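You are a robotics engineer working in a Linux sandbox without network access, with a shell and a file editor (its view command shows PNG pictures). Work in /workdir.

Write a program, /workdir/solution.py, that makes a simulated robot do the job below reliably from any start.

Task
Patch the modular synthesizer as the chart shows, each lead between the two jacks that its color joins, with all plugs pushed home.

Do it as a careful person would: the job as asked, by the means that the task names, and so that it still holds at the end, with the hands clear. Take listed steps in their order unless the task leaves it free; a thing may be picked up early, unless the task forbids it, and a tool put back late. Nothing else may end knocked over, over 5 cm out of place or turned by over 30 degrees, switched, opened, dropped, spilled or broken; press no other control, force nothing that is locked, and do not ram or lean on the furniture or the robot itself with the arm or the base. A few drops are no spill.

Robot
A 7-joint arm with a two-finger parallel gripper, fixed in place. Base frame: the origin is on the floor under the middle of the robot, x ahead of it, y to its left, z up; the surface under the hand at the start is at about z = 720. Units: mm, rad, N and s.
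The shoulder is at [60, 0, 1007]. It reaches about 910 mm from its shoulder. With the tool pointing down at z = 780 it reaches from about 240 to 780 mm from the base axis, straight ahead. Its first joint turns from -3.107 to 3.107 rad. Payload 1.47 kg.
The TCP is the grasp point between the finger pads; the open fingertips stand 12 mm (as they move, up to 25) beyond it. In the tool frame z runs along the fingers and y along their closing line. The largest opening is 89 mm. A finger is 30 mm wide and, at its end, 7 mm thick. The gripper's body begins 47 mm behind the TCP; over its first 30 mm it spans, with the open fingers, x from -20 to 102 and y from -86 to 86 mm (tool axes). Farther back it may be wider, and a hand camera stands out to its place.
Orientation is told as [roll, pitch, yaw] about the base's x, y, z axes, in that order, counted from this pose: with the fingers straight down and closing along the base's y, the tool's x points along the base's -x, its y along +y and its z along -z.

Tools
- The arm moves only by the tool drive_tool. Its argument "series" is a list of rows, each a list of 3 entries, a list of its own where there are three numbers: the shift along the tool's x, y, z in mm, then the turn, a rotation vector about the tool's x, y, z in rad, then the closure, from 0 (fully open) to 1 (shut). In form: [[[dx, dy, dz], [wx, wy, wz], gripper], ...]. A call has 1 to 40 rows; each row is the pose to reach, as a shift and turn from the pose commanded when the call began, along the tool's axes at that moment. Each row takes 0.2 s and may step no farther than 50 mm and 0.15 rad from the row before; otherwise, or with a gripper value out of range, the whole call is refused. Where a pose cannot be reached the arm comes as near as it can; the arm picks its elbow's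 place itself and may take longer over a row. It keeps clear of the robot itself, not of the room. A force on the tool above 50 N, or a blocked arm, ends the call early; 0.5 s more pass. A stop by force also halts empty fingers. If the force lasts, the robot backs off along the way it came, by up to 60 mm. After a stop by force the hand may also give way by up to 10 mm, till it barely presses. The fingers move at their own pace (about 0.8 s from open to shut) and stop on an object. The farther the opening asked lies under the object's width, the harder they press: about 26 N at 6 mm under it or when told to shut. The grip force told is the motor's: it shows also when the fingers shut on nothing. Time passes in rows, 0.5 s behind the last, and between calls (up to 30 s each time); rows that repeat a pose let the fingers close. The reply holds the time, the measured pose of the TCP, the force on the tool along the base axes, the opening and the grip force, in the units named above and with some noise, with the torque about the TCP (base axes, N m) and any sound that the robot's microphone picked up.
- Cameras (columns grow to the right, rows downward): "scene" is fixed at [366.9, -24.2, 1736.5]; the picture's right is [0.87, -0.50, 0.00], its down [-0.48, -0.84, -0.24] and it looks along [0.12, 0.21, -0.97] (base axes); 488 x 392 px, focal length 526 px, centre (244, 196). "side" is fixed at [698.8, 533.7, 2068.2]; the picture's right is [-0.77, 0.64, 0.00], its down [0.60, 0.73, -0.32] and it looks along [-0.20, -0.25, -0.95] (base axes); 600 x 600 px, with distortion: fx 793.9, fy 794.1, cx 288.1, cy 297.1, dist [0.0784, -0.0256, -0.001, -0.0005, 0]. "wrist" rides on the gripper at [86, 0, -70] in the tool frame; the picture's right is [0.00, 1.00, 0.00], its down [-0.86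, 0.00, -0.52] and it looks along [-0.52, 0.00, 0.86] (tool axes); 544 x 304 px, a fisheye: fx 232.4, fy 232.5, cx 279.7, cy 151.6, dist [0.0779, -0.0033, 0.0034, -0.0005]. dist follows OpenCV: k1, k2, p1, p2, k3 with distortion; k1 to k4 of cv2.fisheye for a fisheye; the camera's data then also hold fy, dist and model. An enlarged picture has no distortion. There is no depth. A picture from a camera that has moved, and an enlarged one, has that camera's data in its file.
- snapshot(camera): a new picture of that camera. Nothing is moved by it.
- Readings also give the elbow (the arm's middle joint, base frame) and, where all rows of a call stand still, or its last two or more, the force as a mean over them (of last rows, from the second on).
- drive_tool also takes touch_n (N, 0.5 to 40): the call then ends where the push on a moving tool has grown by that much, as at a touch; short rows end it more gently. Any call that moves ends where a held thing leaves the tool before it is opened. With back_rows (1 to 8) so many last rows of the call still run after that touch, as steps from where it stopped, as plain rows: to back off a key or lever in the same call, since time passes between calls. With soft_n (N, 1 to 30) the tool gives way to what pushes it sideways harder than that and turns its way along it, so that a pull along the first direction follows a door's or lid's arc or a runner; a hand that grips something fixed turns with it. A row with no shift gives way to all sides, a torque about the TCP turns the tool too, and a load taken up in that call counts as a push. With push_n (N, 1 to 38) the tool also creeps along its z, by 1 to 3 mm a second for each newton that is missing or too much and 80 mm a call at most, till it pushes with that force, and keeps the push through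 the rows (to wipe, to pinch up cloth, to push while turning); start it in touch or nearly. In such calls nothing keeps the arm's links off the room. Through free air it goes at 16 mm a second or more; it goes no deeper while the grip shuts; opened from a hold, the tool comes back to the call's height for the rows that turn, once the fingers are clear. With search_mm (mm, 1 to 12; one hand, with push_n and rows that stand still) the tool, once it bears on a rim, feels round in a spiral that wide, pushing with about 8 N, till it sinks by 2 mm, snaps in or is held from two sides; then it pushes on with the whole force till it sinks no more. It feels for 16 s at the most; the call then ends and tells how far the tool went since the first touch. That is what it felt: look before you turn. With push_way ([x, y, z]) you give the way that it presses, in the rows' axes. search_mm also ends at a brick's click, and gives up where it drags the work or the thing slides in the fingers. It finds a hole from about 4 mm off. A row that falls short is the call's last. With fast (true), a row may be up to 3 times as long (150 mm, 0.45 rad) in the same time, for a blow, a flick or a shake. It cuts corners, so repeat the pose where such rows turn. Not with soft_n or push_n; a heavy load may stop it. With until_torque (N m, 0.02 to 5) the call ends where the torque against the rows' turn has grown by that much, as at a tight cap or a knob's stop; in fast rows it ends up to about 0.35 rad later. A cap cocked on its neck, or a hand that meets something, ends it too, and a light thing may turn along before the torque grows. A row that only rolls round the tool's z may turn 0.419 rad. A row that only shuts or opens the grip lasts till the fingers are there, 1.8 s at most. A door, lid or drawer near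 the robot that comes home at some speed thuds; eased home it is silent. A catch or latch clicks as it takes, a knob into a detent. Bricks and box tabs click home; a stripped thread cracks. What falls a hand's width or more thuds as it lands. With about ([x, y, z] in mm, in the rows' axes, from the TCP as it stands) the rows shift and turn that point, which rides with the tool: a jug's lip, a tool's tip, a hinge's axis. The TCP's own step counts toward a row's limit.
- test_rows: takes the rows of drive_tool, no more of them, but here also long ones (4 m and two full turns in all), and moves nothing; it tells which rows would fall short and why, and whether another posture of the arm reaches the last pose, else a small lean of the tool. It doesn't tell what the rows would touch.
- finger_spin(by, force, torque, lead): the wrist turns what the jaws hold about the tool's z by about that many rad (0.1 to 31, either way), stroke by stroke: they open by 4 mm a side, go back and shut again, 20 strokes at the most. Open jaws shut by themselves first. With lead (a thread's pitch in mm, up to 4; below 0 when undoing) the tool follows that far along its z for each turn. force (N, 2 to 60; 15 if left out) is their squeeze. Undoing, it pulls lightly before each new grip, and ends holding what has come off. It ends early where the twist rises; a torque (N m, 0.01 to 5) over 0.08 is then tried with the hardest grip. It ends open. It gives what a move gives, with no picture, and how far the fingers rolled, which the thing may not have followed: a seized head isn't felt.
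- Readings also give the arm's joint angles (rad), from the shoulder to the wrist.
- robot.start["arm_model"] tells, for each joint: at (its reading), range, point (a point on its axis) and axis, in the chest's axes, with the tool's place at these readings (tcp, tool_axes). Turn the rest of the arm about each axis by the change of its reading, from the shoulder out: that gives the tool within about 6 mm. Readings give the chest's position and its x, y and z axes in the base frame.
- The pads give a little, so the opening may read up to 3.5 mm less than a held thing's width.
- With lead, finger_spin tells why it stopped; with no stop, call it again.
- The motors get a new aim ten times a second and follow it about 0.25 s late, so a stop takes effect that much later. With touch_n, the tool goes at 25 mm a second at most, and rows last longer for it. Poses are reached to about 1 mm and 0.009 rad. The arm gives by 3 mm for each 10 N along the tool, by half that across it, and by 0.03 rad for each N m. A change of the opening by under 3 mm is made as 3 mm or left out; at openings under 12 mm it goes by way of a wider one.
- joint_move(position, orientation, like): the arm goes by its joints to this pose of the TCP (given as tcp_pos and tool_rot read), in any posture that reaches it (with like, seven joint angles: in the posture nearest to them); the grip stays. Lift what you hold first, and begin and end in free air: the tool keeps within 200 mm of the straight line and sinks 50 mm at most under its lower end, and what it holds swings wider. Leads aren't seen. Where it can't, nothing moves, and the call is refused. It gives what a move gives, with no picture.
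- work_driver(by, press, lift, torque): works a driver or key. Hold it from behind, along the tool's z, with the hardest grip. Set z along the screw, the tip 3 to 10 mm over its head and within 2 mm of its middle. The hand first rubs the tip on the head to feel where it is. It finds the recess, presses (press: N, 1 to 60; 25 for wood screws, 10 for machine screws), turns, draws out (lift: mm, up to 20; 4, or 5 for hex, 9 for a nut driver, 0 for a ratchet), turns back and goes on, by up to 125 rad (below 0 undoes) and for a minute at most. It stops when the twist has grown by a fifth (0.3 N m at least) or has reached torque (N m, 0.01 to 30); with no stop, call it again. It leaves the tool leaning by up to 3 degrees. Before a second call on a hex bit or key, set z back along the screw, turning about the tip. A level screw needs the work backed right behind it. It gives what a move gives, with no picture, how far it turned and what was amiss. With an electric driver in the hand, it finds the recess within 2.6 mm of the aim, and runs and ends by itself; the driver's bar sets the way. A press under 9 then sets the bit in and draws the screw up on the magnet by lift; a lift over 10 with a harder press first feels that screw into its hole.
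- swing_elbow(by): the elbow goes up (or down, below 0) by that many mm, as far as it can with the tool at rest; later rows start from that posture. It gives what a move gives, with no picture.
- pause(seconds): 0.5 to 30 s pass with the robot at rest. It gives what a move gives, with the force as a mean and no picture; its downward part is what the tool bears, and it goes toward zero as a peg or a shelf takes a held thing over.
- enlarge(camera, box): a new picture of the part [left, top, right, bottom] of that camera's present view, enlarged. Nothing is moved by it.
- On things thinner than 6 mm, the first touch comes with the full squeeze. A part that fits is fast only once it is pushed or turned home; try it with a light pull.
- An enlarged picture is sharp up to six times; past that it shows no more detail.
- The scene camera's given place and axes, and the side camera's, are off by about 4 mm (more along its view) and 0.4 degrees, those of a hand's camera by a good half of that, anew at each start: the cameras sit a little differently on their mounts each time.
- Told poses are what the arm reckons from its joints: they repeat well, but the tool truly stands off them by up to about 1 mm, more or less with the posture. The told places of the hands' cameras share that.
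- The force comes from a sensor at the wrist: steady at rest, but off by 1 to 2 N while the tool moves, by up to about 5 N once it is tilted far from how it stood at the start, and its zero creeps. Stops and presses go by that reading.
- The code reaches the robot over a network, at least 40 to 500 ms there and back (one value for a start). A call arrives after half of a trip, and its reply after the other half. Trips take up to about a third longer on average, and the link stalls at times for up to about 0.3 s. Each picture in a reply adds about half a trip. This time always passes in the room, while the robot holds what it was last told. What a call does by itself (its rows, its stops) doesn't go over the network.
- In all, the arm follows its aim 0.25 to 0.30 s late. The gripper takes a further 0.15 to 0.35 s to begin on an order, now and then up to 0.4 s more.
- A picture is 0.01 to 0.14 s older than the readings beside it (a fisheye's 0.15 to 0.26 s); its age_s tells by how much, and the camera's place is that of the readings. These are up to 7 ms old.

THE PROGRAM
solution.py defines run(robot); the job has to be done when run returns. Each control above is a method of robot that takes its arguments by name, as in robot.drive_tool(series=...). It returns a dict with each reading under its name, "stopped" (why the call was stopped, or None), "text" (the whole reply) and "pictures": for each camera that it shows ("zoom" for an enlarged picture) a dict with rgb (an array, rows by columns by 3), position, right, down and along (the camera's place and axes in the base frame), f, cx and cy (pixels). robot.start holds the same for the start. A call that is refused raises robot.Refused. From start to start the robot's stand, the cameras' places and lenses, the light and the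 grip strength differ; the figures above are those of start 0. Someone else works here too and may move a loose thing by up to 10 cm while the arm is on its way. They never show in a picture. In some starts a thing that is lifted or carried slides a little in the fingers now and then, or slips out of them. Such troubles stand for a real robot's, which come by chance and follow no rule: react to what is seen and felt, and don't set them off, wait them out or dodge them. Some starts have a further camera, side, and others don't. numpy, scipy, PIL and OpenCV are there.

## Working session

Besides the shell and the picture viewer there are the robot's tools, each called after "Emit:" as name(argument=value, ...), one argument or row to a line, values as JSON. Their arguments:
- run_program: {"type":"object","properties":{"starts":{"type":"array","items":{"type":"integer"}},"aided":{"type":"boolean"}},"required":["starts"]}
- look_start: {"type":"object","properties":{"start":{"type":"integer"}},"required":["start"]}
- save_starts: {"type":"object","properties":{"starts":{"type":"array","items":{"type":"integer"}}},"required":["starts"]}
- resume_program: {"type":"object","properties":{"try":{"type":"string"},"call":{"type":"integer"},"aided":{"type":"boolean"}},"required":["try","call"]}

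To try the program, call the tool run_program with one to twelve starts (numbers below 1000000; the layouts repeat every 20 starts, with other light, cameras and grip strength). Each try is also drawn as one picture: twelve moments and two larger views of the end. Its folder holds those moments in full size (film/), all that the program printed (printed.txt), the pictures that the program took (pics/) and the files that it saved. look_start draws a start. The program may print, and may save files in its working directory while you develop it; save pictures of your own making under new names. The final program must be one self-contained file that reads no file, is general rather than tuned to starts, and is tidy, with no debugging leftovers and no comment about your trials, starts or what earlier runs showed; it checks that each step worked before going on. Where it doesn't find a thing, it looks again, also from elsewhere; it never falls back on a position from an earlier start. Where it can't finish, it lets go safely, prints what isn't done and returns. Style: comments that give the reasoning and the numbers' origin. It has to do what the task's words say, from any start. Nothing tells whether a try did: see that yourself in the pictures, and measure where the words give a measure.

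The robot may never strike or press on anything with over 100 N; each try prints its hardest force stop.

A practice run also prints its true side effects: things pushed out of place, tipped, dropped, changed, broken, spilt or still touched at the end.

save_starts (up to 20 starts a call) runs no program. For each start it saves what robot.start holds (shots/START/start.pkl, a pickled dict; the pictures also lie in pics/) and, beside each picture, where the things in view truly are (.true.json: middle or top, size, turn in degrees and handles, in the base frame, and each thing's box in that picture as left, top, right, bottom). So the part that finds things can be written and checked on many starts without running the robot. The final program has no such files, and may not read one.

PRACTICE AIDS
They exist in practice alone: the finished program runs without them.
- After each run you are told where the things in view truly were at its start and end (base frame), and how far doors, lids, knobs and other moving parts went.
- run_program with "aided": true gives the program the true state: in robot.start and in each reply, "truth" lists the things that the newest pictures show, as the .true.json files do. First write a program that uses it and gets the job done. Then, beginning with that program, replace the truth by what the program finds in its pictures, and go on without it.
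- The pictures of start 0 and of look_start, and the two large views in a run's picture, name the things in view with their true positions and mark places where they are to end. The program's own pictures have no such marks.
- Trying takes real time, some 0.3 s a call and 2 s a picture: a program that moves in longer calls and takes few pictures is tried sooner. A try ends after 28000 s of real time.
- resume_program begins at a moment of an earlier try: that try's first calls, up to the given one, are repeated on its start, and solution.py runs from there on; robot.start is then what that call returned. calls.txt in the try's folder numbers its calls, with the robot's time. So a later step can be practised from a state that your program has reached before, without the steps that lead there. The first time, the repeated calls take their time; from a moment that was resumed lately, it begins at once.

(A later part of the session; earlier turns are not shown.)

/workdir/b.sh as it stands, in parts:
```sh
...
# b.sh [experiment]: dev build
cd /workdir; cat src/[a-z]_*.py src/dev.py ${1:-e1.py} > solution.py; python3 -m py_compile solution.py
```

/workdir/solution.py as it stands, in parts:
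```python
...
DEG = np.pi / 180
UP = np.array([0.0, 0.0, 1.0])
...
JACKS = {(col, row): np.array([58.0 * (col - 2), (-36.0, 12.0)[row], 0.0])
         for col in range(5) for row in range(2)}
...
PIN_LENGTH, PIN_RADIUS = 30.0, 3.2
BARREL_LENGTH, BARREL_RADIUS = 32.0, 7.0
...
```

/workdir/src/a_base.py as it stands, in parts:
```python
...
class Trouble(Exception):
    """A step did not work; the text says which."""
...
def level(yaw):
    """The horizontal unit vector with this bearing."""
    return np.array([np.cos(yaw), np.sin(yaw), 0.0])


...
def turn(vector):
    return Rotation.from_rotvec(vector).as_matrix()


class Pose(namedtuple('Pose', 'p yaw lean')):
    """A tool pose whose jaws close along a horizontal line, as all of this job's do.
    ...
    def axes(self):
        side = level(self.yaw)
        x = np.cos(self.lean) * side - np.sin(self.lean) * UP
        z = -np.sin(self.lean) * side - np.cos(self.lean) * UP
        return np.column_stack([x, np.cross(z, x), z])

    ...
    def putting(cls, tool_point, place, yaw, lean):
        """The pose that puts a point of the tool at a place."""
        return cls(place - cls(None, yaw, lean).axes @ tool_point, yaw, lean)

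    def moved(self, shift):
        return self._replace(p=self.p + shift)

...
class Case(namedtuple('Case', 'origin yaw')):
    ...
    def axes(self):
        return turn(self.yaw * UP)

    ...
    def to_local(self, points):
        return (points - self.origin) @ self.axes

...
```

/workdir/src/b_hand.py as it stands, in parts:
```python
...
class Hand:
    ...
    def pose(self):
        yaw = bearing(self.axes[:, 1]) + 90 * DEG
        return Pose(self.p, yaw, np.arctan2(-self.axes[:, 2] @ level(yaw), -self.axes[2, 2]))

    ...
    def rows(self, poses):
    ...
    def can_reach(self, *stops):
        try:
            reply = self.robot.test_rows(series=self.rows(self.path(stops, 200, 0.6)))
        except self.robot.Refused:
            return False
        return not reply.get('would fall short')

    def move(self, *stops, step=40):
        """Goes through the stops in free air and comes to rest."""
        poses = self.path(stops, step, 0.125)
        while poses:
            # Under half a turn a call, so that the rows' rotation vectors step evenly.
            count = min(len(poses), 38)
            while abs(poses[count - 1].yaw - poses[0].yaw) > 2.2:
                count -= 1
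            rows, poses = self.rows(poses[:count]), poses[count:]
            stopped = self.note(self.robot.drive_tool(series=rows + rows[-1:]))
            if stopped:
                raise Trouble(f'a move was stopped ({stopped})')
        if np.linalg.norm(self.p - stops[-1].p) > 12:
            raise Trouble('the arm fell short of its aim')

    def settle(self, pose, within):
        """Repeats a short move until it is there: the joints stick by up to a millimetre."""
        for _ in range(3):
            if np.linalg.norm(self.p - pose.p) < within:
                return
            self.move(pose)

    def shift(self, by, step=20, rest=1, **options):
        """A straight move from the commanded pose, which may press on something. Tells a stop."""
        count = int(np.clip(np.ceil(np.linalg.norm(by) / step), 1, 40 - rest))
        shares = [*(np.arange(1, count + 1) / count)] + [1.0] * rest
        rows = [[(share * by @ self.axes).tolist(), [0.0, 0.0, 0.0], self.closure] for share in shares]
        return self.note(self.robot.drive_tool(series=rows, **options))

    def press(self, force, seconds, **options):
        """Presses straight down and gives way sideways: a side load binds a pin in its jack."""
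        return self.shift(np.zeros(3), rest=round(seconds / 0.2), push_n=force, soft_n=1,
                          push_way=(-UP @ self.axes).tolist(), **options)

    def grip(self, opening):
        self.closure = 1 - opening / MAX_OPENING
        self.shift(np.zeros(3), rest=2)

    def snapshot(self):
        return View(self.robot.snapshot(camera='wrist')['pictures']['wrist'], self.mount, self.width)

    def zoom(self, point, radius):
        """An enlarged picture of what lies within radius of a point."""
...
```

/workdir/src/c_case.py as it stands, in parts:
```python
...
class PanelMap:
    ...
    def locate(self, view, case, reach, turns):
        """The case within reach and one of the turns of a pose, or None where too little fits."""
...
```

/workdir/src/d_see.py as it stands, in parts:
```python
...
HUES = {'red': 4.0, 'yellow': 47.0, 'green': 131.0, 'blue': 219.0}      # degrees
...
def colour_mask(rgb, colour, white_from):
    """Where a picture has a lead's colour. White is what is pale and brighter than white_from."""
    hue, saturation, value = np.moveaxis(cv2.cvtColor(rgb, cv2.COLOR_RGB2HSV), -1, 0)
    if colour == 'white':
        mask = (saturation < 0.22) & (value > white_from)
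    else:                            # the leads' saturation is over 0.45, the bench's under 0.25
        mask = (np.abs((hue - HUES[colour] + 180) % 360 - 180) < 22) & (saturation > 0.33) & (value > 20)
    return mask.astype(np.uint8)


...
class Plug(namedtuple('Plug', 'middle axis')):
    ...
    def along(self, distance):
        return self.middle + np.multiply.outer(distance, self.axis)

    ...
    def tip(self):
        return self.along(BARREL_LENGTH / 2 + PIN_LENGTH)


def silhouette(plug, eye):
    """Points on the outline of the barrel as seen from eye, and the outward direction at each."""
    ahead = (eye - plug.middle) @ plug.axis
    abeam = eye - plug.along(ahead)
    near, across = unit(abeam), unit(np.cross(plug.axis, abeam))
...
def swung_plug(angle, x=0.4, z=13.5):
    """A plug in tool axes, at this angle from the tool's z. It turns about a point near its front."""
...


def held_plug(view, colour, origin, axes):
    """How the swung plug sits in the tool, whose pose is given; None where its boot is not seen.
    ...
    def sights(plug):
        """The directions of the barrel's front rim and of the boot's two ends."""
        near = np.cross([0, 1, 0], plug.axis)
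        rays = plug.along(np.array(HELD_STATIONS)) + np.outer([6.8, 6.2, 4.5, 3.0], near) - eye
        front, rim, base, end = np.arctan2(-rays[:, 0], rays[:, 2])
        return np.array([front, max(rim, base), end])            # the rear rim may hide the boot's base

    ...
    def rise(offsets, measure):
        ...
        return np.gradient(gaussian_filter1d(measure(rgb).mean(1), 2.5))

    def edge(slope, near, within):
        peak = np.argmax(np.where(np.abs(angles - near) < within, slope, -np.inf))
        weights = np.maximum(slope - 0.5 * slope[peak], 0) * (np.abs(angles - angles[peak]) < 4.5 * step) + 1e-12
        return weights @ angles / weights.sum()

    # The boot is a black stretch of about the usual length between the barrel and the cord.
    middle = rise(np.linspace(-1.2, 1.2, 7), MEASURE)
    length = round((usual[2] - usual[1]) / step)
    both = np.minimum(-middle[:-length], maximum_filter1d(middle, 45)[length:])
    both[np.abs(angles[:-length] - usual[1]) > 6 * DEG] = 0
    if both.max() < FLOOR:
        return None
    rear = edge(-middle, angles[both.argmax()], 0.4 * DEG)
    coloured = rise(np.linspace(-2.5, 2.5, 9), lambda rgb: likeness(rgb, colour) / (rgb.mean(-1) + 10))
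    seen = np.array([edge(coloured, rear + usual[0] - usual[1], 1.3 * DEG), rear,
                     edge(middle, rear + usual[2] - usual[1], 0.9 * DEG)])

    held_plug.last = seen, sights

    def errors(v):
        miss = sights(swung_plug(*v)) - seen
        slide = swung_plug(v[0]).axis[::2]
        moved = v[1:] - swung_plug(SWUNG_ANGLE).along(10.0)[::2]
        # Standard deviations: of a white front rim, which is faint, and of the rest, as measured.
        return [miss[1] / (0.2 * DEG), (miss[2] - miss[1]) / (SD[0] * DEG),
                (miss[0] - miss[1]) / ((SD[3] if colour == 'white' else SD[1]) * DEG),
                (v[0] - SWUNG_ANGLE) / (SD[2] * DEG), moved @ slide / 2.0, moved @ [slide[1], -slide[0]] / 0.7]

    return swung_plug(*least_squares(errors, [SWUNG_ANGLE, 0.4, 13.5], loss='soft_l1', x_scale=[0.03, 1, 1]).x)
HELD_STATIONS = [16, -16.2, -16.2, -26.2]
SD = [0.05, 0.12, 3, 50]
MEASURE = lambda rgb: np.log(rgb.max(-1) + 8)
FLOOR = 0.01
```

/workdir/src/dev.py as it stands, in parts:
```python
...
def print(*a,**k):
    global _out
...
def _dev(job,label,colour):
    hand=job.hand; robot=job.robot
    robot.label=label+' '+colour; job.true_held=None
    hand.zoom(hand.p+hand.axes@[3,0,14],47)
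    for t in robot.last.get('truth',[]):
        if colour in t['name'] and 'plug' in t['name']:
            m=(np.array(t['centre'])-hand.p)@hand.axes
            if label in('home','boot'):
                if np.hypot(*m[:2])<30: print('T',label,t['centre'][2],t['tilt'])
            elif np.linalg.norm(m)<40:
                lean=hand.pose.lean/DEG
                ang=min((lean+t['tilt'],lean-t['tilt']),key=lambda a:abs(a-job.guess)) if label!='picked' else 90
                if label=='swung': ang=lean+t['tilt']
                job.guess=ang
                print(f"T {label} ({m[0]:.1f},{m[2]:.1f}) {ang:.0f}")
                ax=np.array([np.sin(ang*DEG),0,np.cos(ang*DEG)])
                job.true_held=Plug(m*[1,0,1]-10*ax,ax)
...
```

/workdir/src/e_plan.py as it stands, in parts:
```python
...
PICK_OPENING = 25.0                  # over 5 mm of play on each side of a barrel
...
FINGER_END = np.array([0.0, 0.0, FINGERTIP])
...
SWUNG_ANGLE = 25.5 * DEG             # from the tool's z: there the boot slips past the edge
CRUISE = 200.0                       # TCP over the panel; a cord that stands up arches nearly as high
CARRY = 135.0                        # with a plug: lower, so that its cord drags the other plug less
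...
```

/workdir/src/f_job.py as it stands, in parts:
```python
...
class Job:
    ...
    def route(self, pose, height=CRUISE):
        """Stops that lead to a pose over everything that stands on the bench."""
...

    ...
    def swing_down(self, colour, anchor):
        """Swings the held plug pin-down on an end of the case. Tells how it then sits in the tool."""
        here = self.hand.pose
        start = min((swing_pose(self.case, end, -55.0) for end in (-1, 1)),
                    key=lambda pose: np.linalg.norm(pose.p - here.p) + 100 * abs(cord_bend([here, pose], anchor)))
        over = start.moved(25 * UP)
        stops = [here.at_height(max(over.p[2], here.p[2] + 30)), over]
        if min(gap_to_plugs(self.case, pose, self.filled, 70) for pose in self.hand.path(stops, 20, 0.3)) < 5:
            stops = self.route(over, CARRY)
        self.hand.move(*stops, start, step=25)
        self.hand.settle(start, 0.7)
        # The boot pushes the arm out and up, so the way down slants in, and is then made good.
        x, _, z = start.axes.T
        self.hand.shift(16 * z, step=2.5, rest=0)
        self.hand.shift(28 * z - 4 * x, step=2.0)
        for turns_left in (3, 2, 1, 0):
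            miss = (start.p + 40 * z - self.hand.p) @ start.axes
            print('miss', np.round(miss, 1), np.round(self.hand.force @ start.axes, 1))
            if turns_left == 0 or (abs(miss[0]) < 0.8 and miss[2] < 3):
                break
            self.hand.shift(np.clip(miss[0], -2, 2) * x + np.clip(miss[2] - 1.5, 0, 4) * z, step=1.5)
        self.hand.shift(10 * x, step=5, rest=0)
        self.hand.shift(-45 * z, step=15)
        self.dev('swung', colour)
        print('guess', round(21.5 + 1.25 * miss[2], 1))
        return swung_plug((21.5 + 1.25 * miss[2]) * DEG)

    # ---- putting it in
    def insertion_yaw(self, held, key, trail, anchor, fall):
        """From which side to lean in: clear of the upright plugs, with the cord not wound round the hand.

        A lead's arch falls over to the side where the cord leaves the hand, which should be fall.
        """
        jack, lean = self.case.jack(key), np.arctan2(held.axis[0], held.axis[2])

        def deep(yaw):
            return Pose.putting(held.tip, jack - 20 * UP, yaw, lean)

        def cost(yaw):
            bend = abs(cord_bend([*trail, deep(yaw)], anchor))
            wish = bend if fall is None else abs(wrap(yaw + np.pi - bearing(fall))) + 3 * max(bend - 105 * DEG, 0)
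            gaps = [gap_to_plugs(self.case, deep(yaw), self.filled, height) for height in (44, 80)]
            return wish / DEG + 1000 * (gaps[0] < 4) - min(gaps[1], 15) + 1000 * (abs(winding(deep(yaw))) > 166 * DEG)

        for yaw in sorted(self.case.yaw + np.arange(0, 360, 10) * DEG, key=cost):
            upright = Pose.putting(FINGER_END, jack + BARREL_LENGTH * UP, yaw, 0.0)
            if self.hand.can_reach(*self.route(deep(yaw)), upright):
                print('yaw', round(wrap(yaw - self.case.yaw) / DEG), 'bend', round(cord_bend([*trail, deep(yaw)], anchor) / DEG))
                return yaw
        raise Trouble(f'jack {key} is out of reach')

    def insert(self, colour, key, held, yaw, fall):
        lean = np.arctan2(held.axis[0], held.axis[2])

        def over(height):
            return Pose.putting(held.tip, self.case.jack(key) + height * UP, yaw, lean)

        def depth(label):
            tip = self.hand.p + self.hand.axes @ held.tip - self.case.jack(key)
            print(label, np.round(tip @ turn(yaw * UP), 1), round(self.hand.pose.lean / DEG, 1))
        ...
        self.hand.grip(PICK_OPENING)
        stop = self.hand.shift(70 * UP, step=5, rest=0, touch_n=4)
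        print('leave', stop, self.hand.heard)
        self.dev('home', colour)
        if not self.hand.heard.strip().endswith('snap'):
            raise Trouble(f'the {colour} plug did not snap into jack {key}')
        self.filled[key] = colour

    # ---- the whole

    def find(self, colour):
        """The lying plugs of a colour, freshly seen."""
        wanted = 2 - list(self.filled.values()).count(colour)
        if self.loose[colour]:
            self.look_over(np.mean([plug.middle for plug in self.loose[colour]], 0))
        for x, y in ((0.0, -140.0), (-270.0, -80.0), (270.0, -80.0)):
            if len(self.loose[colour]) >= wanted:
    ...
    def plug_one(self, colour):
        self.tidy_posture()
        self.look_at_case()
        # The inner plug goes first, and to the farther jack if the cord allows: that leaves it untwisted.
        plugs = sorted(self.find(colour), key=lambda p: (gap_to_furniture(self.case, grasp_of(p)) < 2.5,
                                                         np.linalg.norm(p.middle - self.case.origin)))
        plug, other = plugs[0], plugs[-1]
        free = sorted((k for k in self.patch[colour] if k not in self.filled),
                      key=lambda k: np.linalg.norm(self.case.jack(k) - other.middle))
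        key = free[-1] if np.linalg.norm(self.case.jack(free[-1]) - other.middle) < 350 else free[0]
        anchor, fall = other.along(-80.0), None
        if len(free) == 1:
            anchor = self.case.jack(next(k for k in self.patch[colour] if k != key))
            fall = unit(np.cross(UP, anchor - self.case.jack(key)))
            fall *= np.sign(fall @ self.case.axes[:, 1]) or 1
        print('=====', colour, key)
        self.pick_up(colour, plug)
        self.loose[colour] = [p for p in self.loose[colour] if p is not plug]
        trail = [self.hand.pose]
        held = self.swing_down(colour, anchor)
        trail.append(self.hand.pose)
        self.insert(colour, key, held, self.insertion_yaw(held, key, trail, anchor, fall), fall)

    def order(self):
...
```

View /workdir/v/a.png

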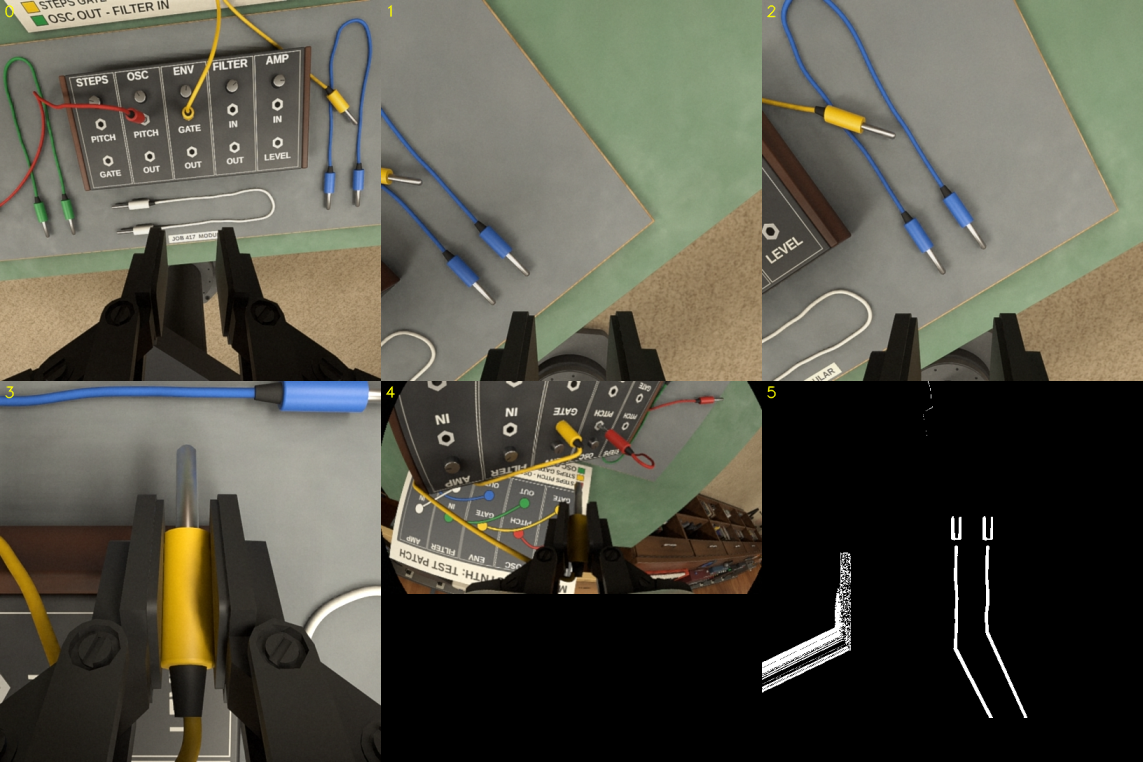

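```bash
cd /workdir && cp -r src src_025 && python3 - <<'E'
import re
p='src/d_see.py'; s=open(p).read()
s=s.replace("""    else:                            # the leads' saturation is over 0.45, the bench's under 0.25
        mask = (np.abs((hue - HUES[colour] + 180) % 360 - 180) < 22) & (saturation > 0.33) & (value > 20)
""","""    else:
        # The leads' saturation is over 0.45, the bench's under 0.25; overexposure bleaches them.
        vivid = saturation > np.interp(value, [235, 252], [0.33, 0.1])
        mask = (np.abs((hue - HUES[colour] + 180) % 360 - 180) < 22) & vivid & (value > 20)
""")
s=s.replace("plug.along(np.array(HELD_STATIONS))","plug.along(np.array([16.0, -16.2, -16.2, -26.1]))")
s=s.replace("rise(np.linspace(-1.2, 1.2, 7), MEASURE)","rise(np.linspace(-1.2, 1.2, 7), lambda rgb: np.log(rgb.max(-1) + 8))")
s=s.replace("both.max() < FLOOR","both.max() < 0.01")
s=s.replace("""    held_plug.last = seen, sights

""","")
s=s.replace("""        # Standard deviations: of a white front rim, which is faint, and of the rest, as measured.
        return [miss[1] / (0.2 * DEG), (miss[2] - miss[1]) / (SD[0] * DEG),
                (miss[0] - miss[1]) / ((SD[3] if colour == 'white' else SD[1]) * DEG),
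                (v[0] - SWUNG_ANGLE) / (SD[2] * DEG), moved @ slide / 2.0, moved @ [slide[1], -slide[0]] / 0.7]
""","""        # Each over its standard deviation: the three edges, then how plugs usually end up.
        return [miss[1] / (0.2 * DEG), (miss[2] - miss[1]) / (0.06 * DEG), (miss[0] - miss[1]) / (0.13 * DEG),
                (v[0] - SWUNG_ANGLE) / (3 * DEG), moved @ slide / 2.0, moved @ [slide[1], -slide[0]] / 0.7]
""")
s=s[:s.index("\n\nHELD_STATIONS")]
s=s.replace('''        return self.along(BARREL_LENGTH / 2 + PIN_LENGTH)
''','''        return self.along(BARREL_LENGTH / 2 + PIN_LENGTH)

    @property
    def angle(self):
        """Of a plug in tool axes: the lean of the hand that sets it upright."""
        return np.arctan2(self.axis[0], self.axis[2])
''')
open(p,'w').write(s+"\n\n")

p='src/b_hand.py'; s=open(p).read()
s=s.replace('''    def move(self, *stops, step=40):
        """Goes through the stops in free air and comes to rest."""''','''    def move(self, *stops, step=40, **options):
        """Goes through the stops in free air and comes to rest."""''')
s=s.replace("self.robot.drive_tool(series=rows + rows[-1:]))","self.robot.drive_tool(series=rows + rows[-1:], **options))")
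open(p,'w').write(s)

p='src/e_plan.py'; s=open(p).read()
s=s.replace("CRUISE = 200.0 ","SHOULDER_GRIP = np.array([-7.0, 0.0, 29.0])      # a barrel's top in the tool, 1.5 mm clear of the leaning fingers\nCRUISE = 200.0 ")
open(p,'w').write(s)

p='src/f_job.py'; s=open(p).read()
s=s.replace("""        print('guess', round(21.5 + 1.25 * miss[2], 1))
        return swung_plug((21.5 + 1.25 * miss[2]) * DEG)
""","""        return self.look_at_held(colour) or swung_plug(SWUNG_ANGLE)

    def look_at_held(self, colour):
        view = self.hand.zoom(self.hand.p + self.hand.axes @ [3.0, 0.0, 14.0], 47)
        held = held_plug(view, colour, self.hand.p, self.hand.axes)
        print('seen', held and (np.round(held.along(10.0)[::2], 1), round(held.angle / DEG, 1)))
        return held
""")
a=s.index("    def insert(self"); b=s.index("    # ---- the whole")
s=s[:a]+'''    def carry(self, colour, key, held, yaw, fall):
        """Brings the held plug over its jack, slowly: a caught cord drags the case off with 8 N."""
        hover = Pose.putting(held.tip, self.case.jack(key) + 25 * UP, yaw, held.angle)
        # The hand turns early, while the cord is drawn out, and comes down from the side of the fall.
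        raised, above, _ = self.route(hover, CARRY)
        if fall is not None:
            above = above.moved(60 * fall + (CRUISE - CARRY) * UP)
        self.hand.move(raised, above._replace(p=(3 * raised.p + above.p) / 4), above, step=30, touch_n=4)
        self.robot.label = 'above ' + colour
        case = self.panel.locate(self.hand.snapshot(), self.case, 12, np.arange(-2, 3, 2) * DEG)
        print('case', case and np.round(self.case.to_local(case.jack(key)) - JACKS[key], 1)[:2])
        self.case = case or self.case
        self.hand.move(hover.moved(35 * UP), hover, step=20, touch_n=4)
        self.dev('hover', colour)

    def insert(self, colour, key, held, yaw):
        """Slides the pin in as far as it goes freely. Tells where the top of the barrel then is."""
        jack = self.case.jack(key)

        def depth(label):
            tip = self.hand.p + self.hand.axes @ held.tip - jack
            print(label, np.round(tip @ turn(yaw * UP), 1), round(self.hand.pose.lean / DEG, 1))
            return -tip[2]

        start = Pose.putting(held.tip, jack + 8 * UP, yaw, held.angle)
        self.hand.move(start, step=10)
        self.hand.settle(start, 0.7)
        self.hand.shift(-22 * UP, step=1.0, rest=0, touch_n=3)
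        if depth('touch') < 8:
            self.hand.press(6, 1.0)
            if depth('soft') < 5:
                self.dev('touch', colour)
                self.hand.shift(np.zeros(3), rest=2, push_n=8, search_mm=7, push_way=(-UP @ self.hand.axes).tolist())
                if depth('search') < 5:
                    raise Trouble(f'the {colour} plug did not find jack {key}')
        # A pin that leans by over 6 degrees binds. Where the hand found the hole tells to which side.
        off = (self.hand.p + self.hand.axes @ held.tip - jack) @ level(yaw)
        for by in np.copysign(DEG, -off) * np.array([0.0, np.clip(abs(off) / 0.55, 4, 12), 4.0, -14.0]):
            if by:
                self.hand.press(1, 0.6)
                mouth = (jack - self.hand.p) @ self.hand.axes
                self.hand.move(Pose.putting(mouth, jack, self.hand.pose.yaw, self.hand.pose.lean + by))
                held = swung_plug(held.angle + by, *held.along(10.0)[::2])
            for force in (8, 14):
                self.hand.press(force, 1.6)
                if depth('deep') > 16:
                    self.hand.press(2, 0.8)
                    self.dev('in', colour)
                    return jack + (PIN_LENGTH + BARREL_LENGTH - depth('in')) * UP
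        raise Trouble(f'the {colour} plug binds in jack {key}')

    def push_home(self, colour, key, top, yaw):
        """Shuts on the boot and presses on the top of the barrel: the pads' friction gives only 20 N.

        The hand keeps its lean, so that the cord leaves the jaws low down and is not caught.
        """
        self.hand.heard = ''
        for _ in range(4):
            self.hand.grip(PICK_OPENING)
            self.hand.move(Pose.putting(SHOULDER_GRIP, top, yaw, SWUNG_ANGLE), step=10)
            self.hand.grip(0)
            print('boot', self.hand.width)
            if 5 < self.hand.width < 11:
                break
            top = top + np.copysign(3.5, self.hand.width - 8) * UP       # it was the barrel, or the cord
        self.dev('boot', colour)
        if 5 < self.hand.width < 11:
            for force in (8, 22, 30, 38):
                self.hand.press(force, 2.0)
                left = (self.hand.p + self.hand.axes @ SHOULDER_GRIP)[2] + 1.5 - BARREL_LENGTH - self.case.origin[2]
                print('push', force, round(left, 1), self.hand.width, self.hand.heard)
                if 'snap' in self.hand.heard or not -5 < left < 16:
                    break
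            self.hand.press(2, 1.6)
        self.hand.grip(PICK_OPENING)
        stop = self.hand.shift(-70 * self.hand.axes[:, 2], step=5, rest=0, touch_n=3)
        print('leave', stop and stop[:18], self.hand.heard)
        self.dev('home', colour)
        if not self.hand.heard.strip().endswith('snap'):
            raise Trouble(f'the {colour} plug did not snap into jack {key}')
        self.filled[key] = colour

'''+s[b:]
s=s.replace("""        self.insert(colour, key, held, self.insertion_yaw(held, key, trail, anchor, fall), fall)
""","""        yaw = self.insertion_yaw(held, key, trail, anchor, fall)
        self.carry(colour, key, held, yaw, fall)
        self.look_at_held(colour)
        self.push_home(colour, key, self.insert(colour, key, held, yaw), yaw)
""")
s=s.replace("""        jack, lean = self.case.jack(key), np.arctan2(held.axis[0], held.axis[2])

        def deep(yaw):
            return Pose.putting(held.tip, jack - 20 * UP, yaw, lean)
""","""        def deep(yaw):
            return Pose.putting(held.tip, self.case.jack(key) - 20 * UP, yaw, held.angle)
""")
s=s.replace("""            upright = Pose.putting(FINGER_END, jack + BARREL_LENGTH * UP, yaw, 0.0)
            if self.hand.can_reach(*self.route(deep(yaw)), upright):""","""            if self.hand.can_reach(*self.route(deep(yaw))):""")
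open(p,'w').write(s)

p='src/dev.py'; s=open(p).read()
s=s.replace("if np.hypot(*m[:2])<30: print","if np.linalg.norm(m)<(60 if label=='boot' else 135) and abs(m[1])<15 and m[0]<15: print")
open(p,'w').write(s)
E
./b.sh
```

```text
(no output)
```

Emit:
run_program(
  starts=[0,1,2,9],
  aided=true,
)

```text
start 0: the program ran to its end; ended at 659 s after 369 calls; force stops 0; side effects: none; picture: runs/026_start0/film.png
truly, at the start (base frame, mm): red patch lead middle [268.0, 522.0, 732.0]; red patch plug middle [154.0, 441.0, 737.0], turned -45.0 degrees; red patch plug middle [186.0, 409.0, 737.0], turned -45.0 degrees; yellow patch lead middle [734.0, 56.0, 732.0]; yellow patch plug middle [621.0, -26.0, 737.0], turned -45.0 degrees; yellow patch plug middle [653.0, -58.0, 737.0], turned -45.0 degrees; green patch lead middle [335.0, 455.0, 732.0]; green patch plug middle [222.0, 374.0, 737.0], turned -45.0 degrees; green patch plug middle [254.0, 342.0, 737.0], turned -45.0 degrees; blue patch lead middle [667.0, 123.0, 732.0]; blue patch plug middle [554.0, 41.0, 737.0], turned -45.0 degrees; blue patch plug middle [586.0, 10.0, 737.0], turned -45.0 degrees; white patch lead middle [415.0, 156.0, 732.0]; white patch plug middle [302.0, 237.0, 737.0], turned -145.0 degrees; white patch plug middle [334.0, 269.0, 737.0], turned 62.0 degrees; modular synthesizer case middle [488.0, 276.0, 759.0], turned -45.0 degrees
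truly, at the end (base frame, mm): red patch lead middle [466.0, 402.0, 797.0]; red patch plug middle [415.0, 367.0, 786.0], turned -132.0 degrees; red patch plug middle [456.0, 326.0, 786.0], turned -70.0 degrees; yellow patch lead middle [435.0, 248.0, 800.0]; yellow patch plug middle [497.0, 284.0, 786.0], turned -51.0 degrees; yellow patch plug middle [381.0, 333.0, 786.0], turned 17.0 degrees; green patch lead middle [479.0, 348.0, 814.0]; green patch plug middle [422.0, 292.0, 786.0], turned -57.0 degrees; green patch plug middle [538.0, 243.0, 786.0], turned -69.0 degrees; blue patch lead middle [667.0, 123.0, 732.0]; blue patch plug middle [554.0, 41.0, 737.0], turned -45.0 degrees; blue patch plug middle [586.0, 10.0, 737.0], turned -45.0 degrees; white patch lead middle [462.0, 194.0, 795.0]; white patch plug middle [282.0, 211.0, 737.0], turned -107.0 degrees; white patch plug middle [579.0, 202.0, 786.0], turned 176.0 degrees; modular synthesizer case middle [488.0, 276.0, 759.0], turned -45.0 degrees
~~~~~~~~^^
  File "solution.py", line 821, in tidy_posture
    self.hand.move(self.route(self.hand.pose)[0])
    ~~~~~~~~~~~~~~^^^^^^^^^^^^^^^^^^^^^^^^^^^^^^^
  File "solution.py", line 290, in move
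    raise Trouble('the arm fell short of its aim')
<run_path>.Trouble: the arm fell short of its aim

start 1: the program ran to its end; ended at 713 s after 377 calls; force stops 0; side effects: none; picture: runs/026_start1/film.png
truly, at the start (base frame, mm): red patch lead middle [197.0, 663.0, 732.0]; red patch plug middle [84.0, 582.0, 737.0], turned -45.0 degrees; red patch plug middle [116.0, 550.0, 737.0], turned -45.0 degrees; yellow patch lead middle [664.0, 197.0, 732.0]; yellow patch plug middle [551.0, 115.0, 737.0], turned -45.0 degrees; yellow patch plug middle [582.0, 84.0, 737.0], turned -45.0 degrees; green patch lead middle [264.0, 596.0, 732.0]; green patch plug middle [151.0, 515.0, 737.0], turned -45.0 degrees; green patch plug middle [183.0, 483.0, 737.0], turned -45.0 degrees; blue patch lead middle [596.0, 264.0, 732.0]; blue patch plug middle [483.0, 183.0, 737.0], turned -45.0 degrees; blue patch plug middle [515.0, 151.0, 737.0], turned -45.0 degrees; white patch lead middle [345.0, 298.0, 732.0]; white patch plug middle [232.0, 379.0, 737.0], turned -145.0 degrees; white patch plug middle [263.0, 410.0, 737.0], turned 62.0 degrees; modular synthesizer case middle [417.0, 417.0, 759.0], turned -45.0 degrees
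truly, at the end (base frame, mm): red patch lead middle [343.0, 551.0, 800.0]; red patch plug middle [344.0, 508.0, 786.0], turned -110.0 degrees; red patch plug middle [385.0, 467.0, 786.0], turned -64.0 degrees; yellow patch lead middle [406.0, 509.0, 825.0]; yellow patch plug middle [426.0, 426.0, 786.0], turned -30.0 degrees; yellow patch plug middle [310.0, 474.0, 786.0], turned 31.0 degrees; green patch lead middle [416.0, 492.0, 834.0]; green patch plug middle [351.0, 433.0, 786.0], turned -29.0 degrees; green patch plug middle [467.0, 385.0, 786.0], turned -74.0 degrees; blue patch lead middle [596.0, 264.0, 732.0]; blue patch plug middle [483.0, 183.0, 737.0], turned -45.0 degrees; blue patch plug middle [515.0, 151.0, 737.0], turned -45.0 degrees; white patch lead middle [408.0, 305.0, 776.0]; white patch plug middle [226.0, 370.0, 737.0], turned 73.0 degrees; white patch plug middle [508.0, 344.0, 786.0], turned -166.0 degrees; modular synthesizer case middle [418.0, 417.0, 759.0], turned -45.0 degrees
~~~~~~~~^^
  File "solution.py", line 821, in tidy_posture
    self.hand.move(self.route(self.hand.pose)[0])
    ~~~~~~~~~~~~~~^^^^^^^^^^^^^^^^^^^^^^^^^^^^^^^
  File "solution.py", line 290, in move
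    raise Trouble('the arm fell short of its aim')
<run_path>.Trouble: the arm fell short of its aim

start 2: the program ran to its end; ended at 1005 s after 532 calls; force stops 0; side effects: none; picture: runs/026_start2/film.png
truly, at the start (base frame, mm): red patch lead middle [303.0, 699.0, 732.0]; red patch plug middle [190.0, 618.0, 737.0], turned -45.0 degrees; red patch plug middle [222.0, 586.0, 737.0], turned -45.0 degrees; yellow patch lead middle [770.0, 232.0, 732.0]; yellow patch plug middle [657.0, 151.0, 737.0], turned -45.0 degrees; yellow patch plug middle [688.0, 119.0, 737.0], turned -45.0 degrees; green patch lead middle [370.0, 632.0, 732.0]; green patch plug middle [257.0, 551.0, 737.0], turned -45.0 degrees; green patch plug middle [289.0, 519.0, 737.0], turned -45.0 degrees; blue patch lead middle [702.0, 299.0, 732.0]; blue patch plug middle [589.0, 218.0, 737.0], turned -45.0 degrees; blue patch plug middle [621.0, 186.0, 737.0], turned -45.0 degrees; white patch lead middle [451.0, 333.0, 732.0]; white patch plug middle [338.0, 414.0, 737.0], turned -145.0 degrees; white patch plug middle [370.0, 446.0, 737.0], turned 62.0 degrees; modular synthesizer case middle [523.0, 452.0, 759.0], turned -45.0 degrees
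truly, at the end (base frame, mm): red patch lead middle [485.0, 583.0, 796.0]; red patch plug middle [450.0, 543.0, 786.0], turned -123.0 degrees; red patch plug middle [491.0, 502.0, 786.0], turned -63.0 degrees; yellow patch lead middle [508.0, 546.0, 822.0]; yellow patch plug middle [532.0, 461.0, 786.0], turned -10.0 degrees; yellow patch plug middle [416.0, 510.0, 786.0], turned 32.0 degrees; green patch lead middle [527.0, 528.0, 831.0]; green patch plug middle [457.0, 468.0, 786.0], turned -50.0 degrees; green patch plug middle [573.0, 420.0, 786.0], turned -75.0 degrees; blue patch lead middle [590.0, 382.0, 833.0]; blue patch plug middle [498.0, 427.0, 786.0], turned -30.0 degrees; blue patch plug middle [580.0, 345.0, 786.0], turned 11.0 degrees; white patch lead middle [549.0, 337.0, 792.0]; white patch plug middle [539.0, 386.0, 786.0], turned 104.0 degrees; white patch plug middle [614.0, 379.0, 786.0], turned 117.0 degrees; modular synthesizer case middle [524.0, 453.0, 759.0], turned -45.0 degrees

start 9: the program ran to its end; ended at 680 s after 370 calls; force stops 0; side effects: none; picture: runs/026_start9/film.png
truly, at the start (base frame, mm): red patch lead middle [232.0, 557.0, 732.0]; red patch plug middle [119.0, 476.0, 737.0], turned -45.0 degrees; red patch plug middle [151.0, 444.0, 737.0], turned -45.0 degrees; yellow patch lead middle [699.0, 91.0, 732.0]; yellow patch plug middle [586.0, 9.0, 737.0], turned -45.0 degrees; yellow patch plug middle [618.0, -22.0, 737.0], turned -45.0 degrees; green patch lead middle [300.0, 490.0, 732.0]; green patch plug middle [186.0, 409.0, 737.0], turned -45.0 degrees; green patch plug middle [218.0, 377.0, 737.0], turned -45.0 degrees; blue patch lead middle [631.0, 158.0, 732.0];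 blue patch plug middle [519.0, 77.0, 737.0], turned -45.0 degrees; blue patch plug middle [550.0, 45.0, 737.0], turned -45.0 degrees; white patch lead middle [380.0, 191.0, 732.0]; white patch plug middle [267.0, 273.0, 737.0], turned -145.0 degrees; white patch plug middle [299.0, 304.0, 737.0], turned 62.0 degrees; modular synthesizer case middle [453.0, 311.0, 759.0], turned -45.0 degrees
truly, at the end (base frame, mm): red patch lead middle [421.0, 442.0, 797.0]; red patch plug middle [379.0, 402.0, 786.0], turned -122.0 degrees; red patch plug middle [421.0, 361.0, 786.0], turned -67.0 degrees; yellow patch lead middle [407.0, 291.0, 801.0]; yellow patch plug middle [462.0, 320.0, 786.0], turned -27.0 degrees; yellow patch plug middle [346.0, 368.0, 786.0], turned 18.0 degrees; green patch lead middle [442.0, 385.0, 817.0]; green patch plug middle [386.0, 327.0, 790.0], turned -40.0 degrees; green patch plug middle [502.0, 279.0, 786.0], turned -66.0 degrees; blue patch lead middle [631.0, 158.0, 732.0]; blue patch plug middle [519.0, 77.0, 737.0], turned -45.0 degrees; blue patch plug middle [550.0, 45.0, 737.0], turned -45.0 degrees; white patch lead middle [441.0, 195.0, 776.0]; white patch plug middle [260.0, 263.0, 737.0], turned 65.0 degrees; white patch plug middle [543.0, 238.0, 786.0], turned -166.0 degrees; modular synthesizer case middle [453.0, 311.0, 759.0], turned -45.0 degrees
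~~~~~~~~^^
  File "solution.py", line 821, in tidy_posture
    self.hand.move(self.route(self.hand.pose)[0])
    ~~~~~~~~~~~~~~^^^^^^^^^^^^^^^^^^^^^^^^^^^^^^^
  File "solution.py", line 290, in move
    raise Trouble('the arm fell short of its aim')
<run_path>.Trouble: the arm fell short of its aim
```

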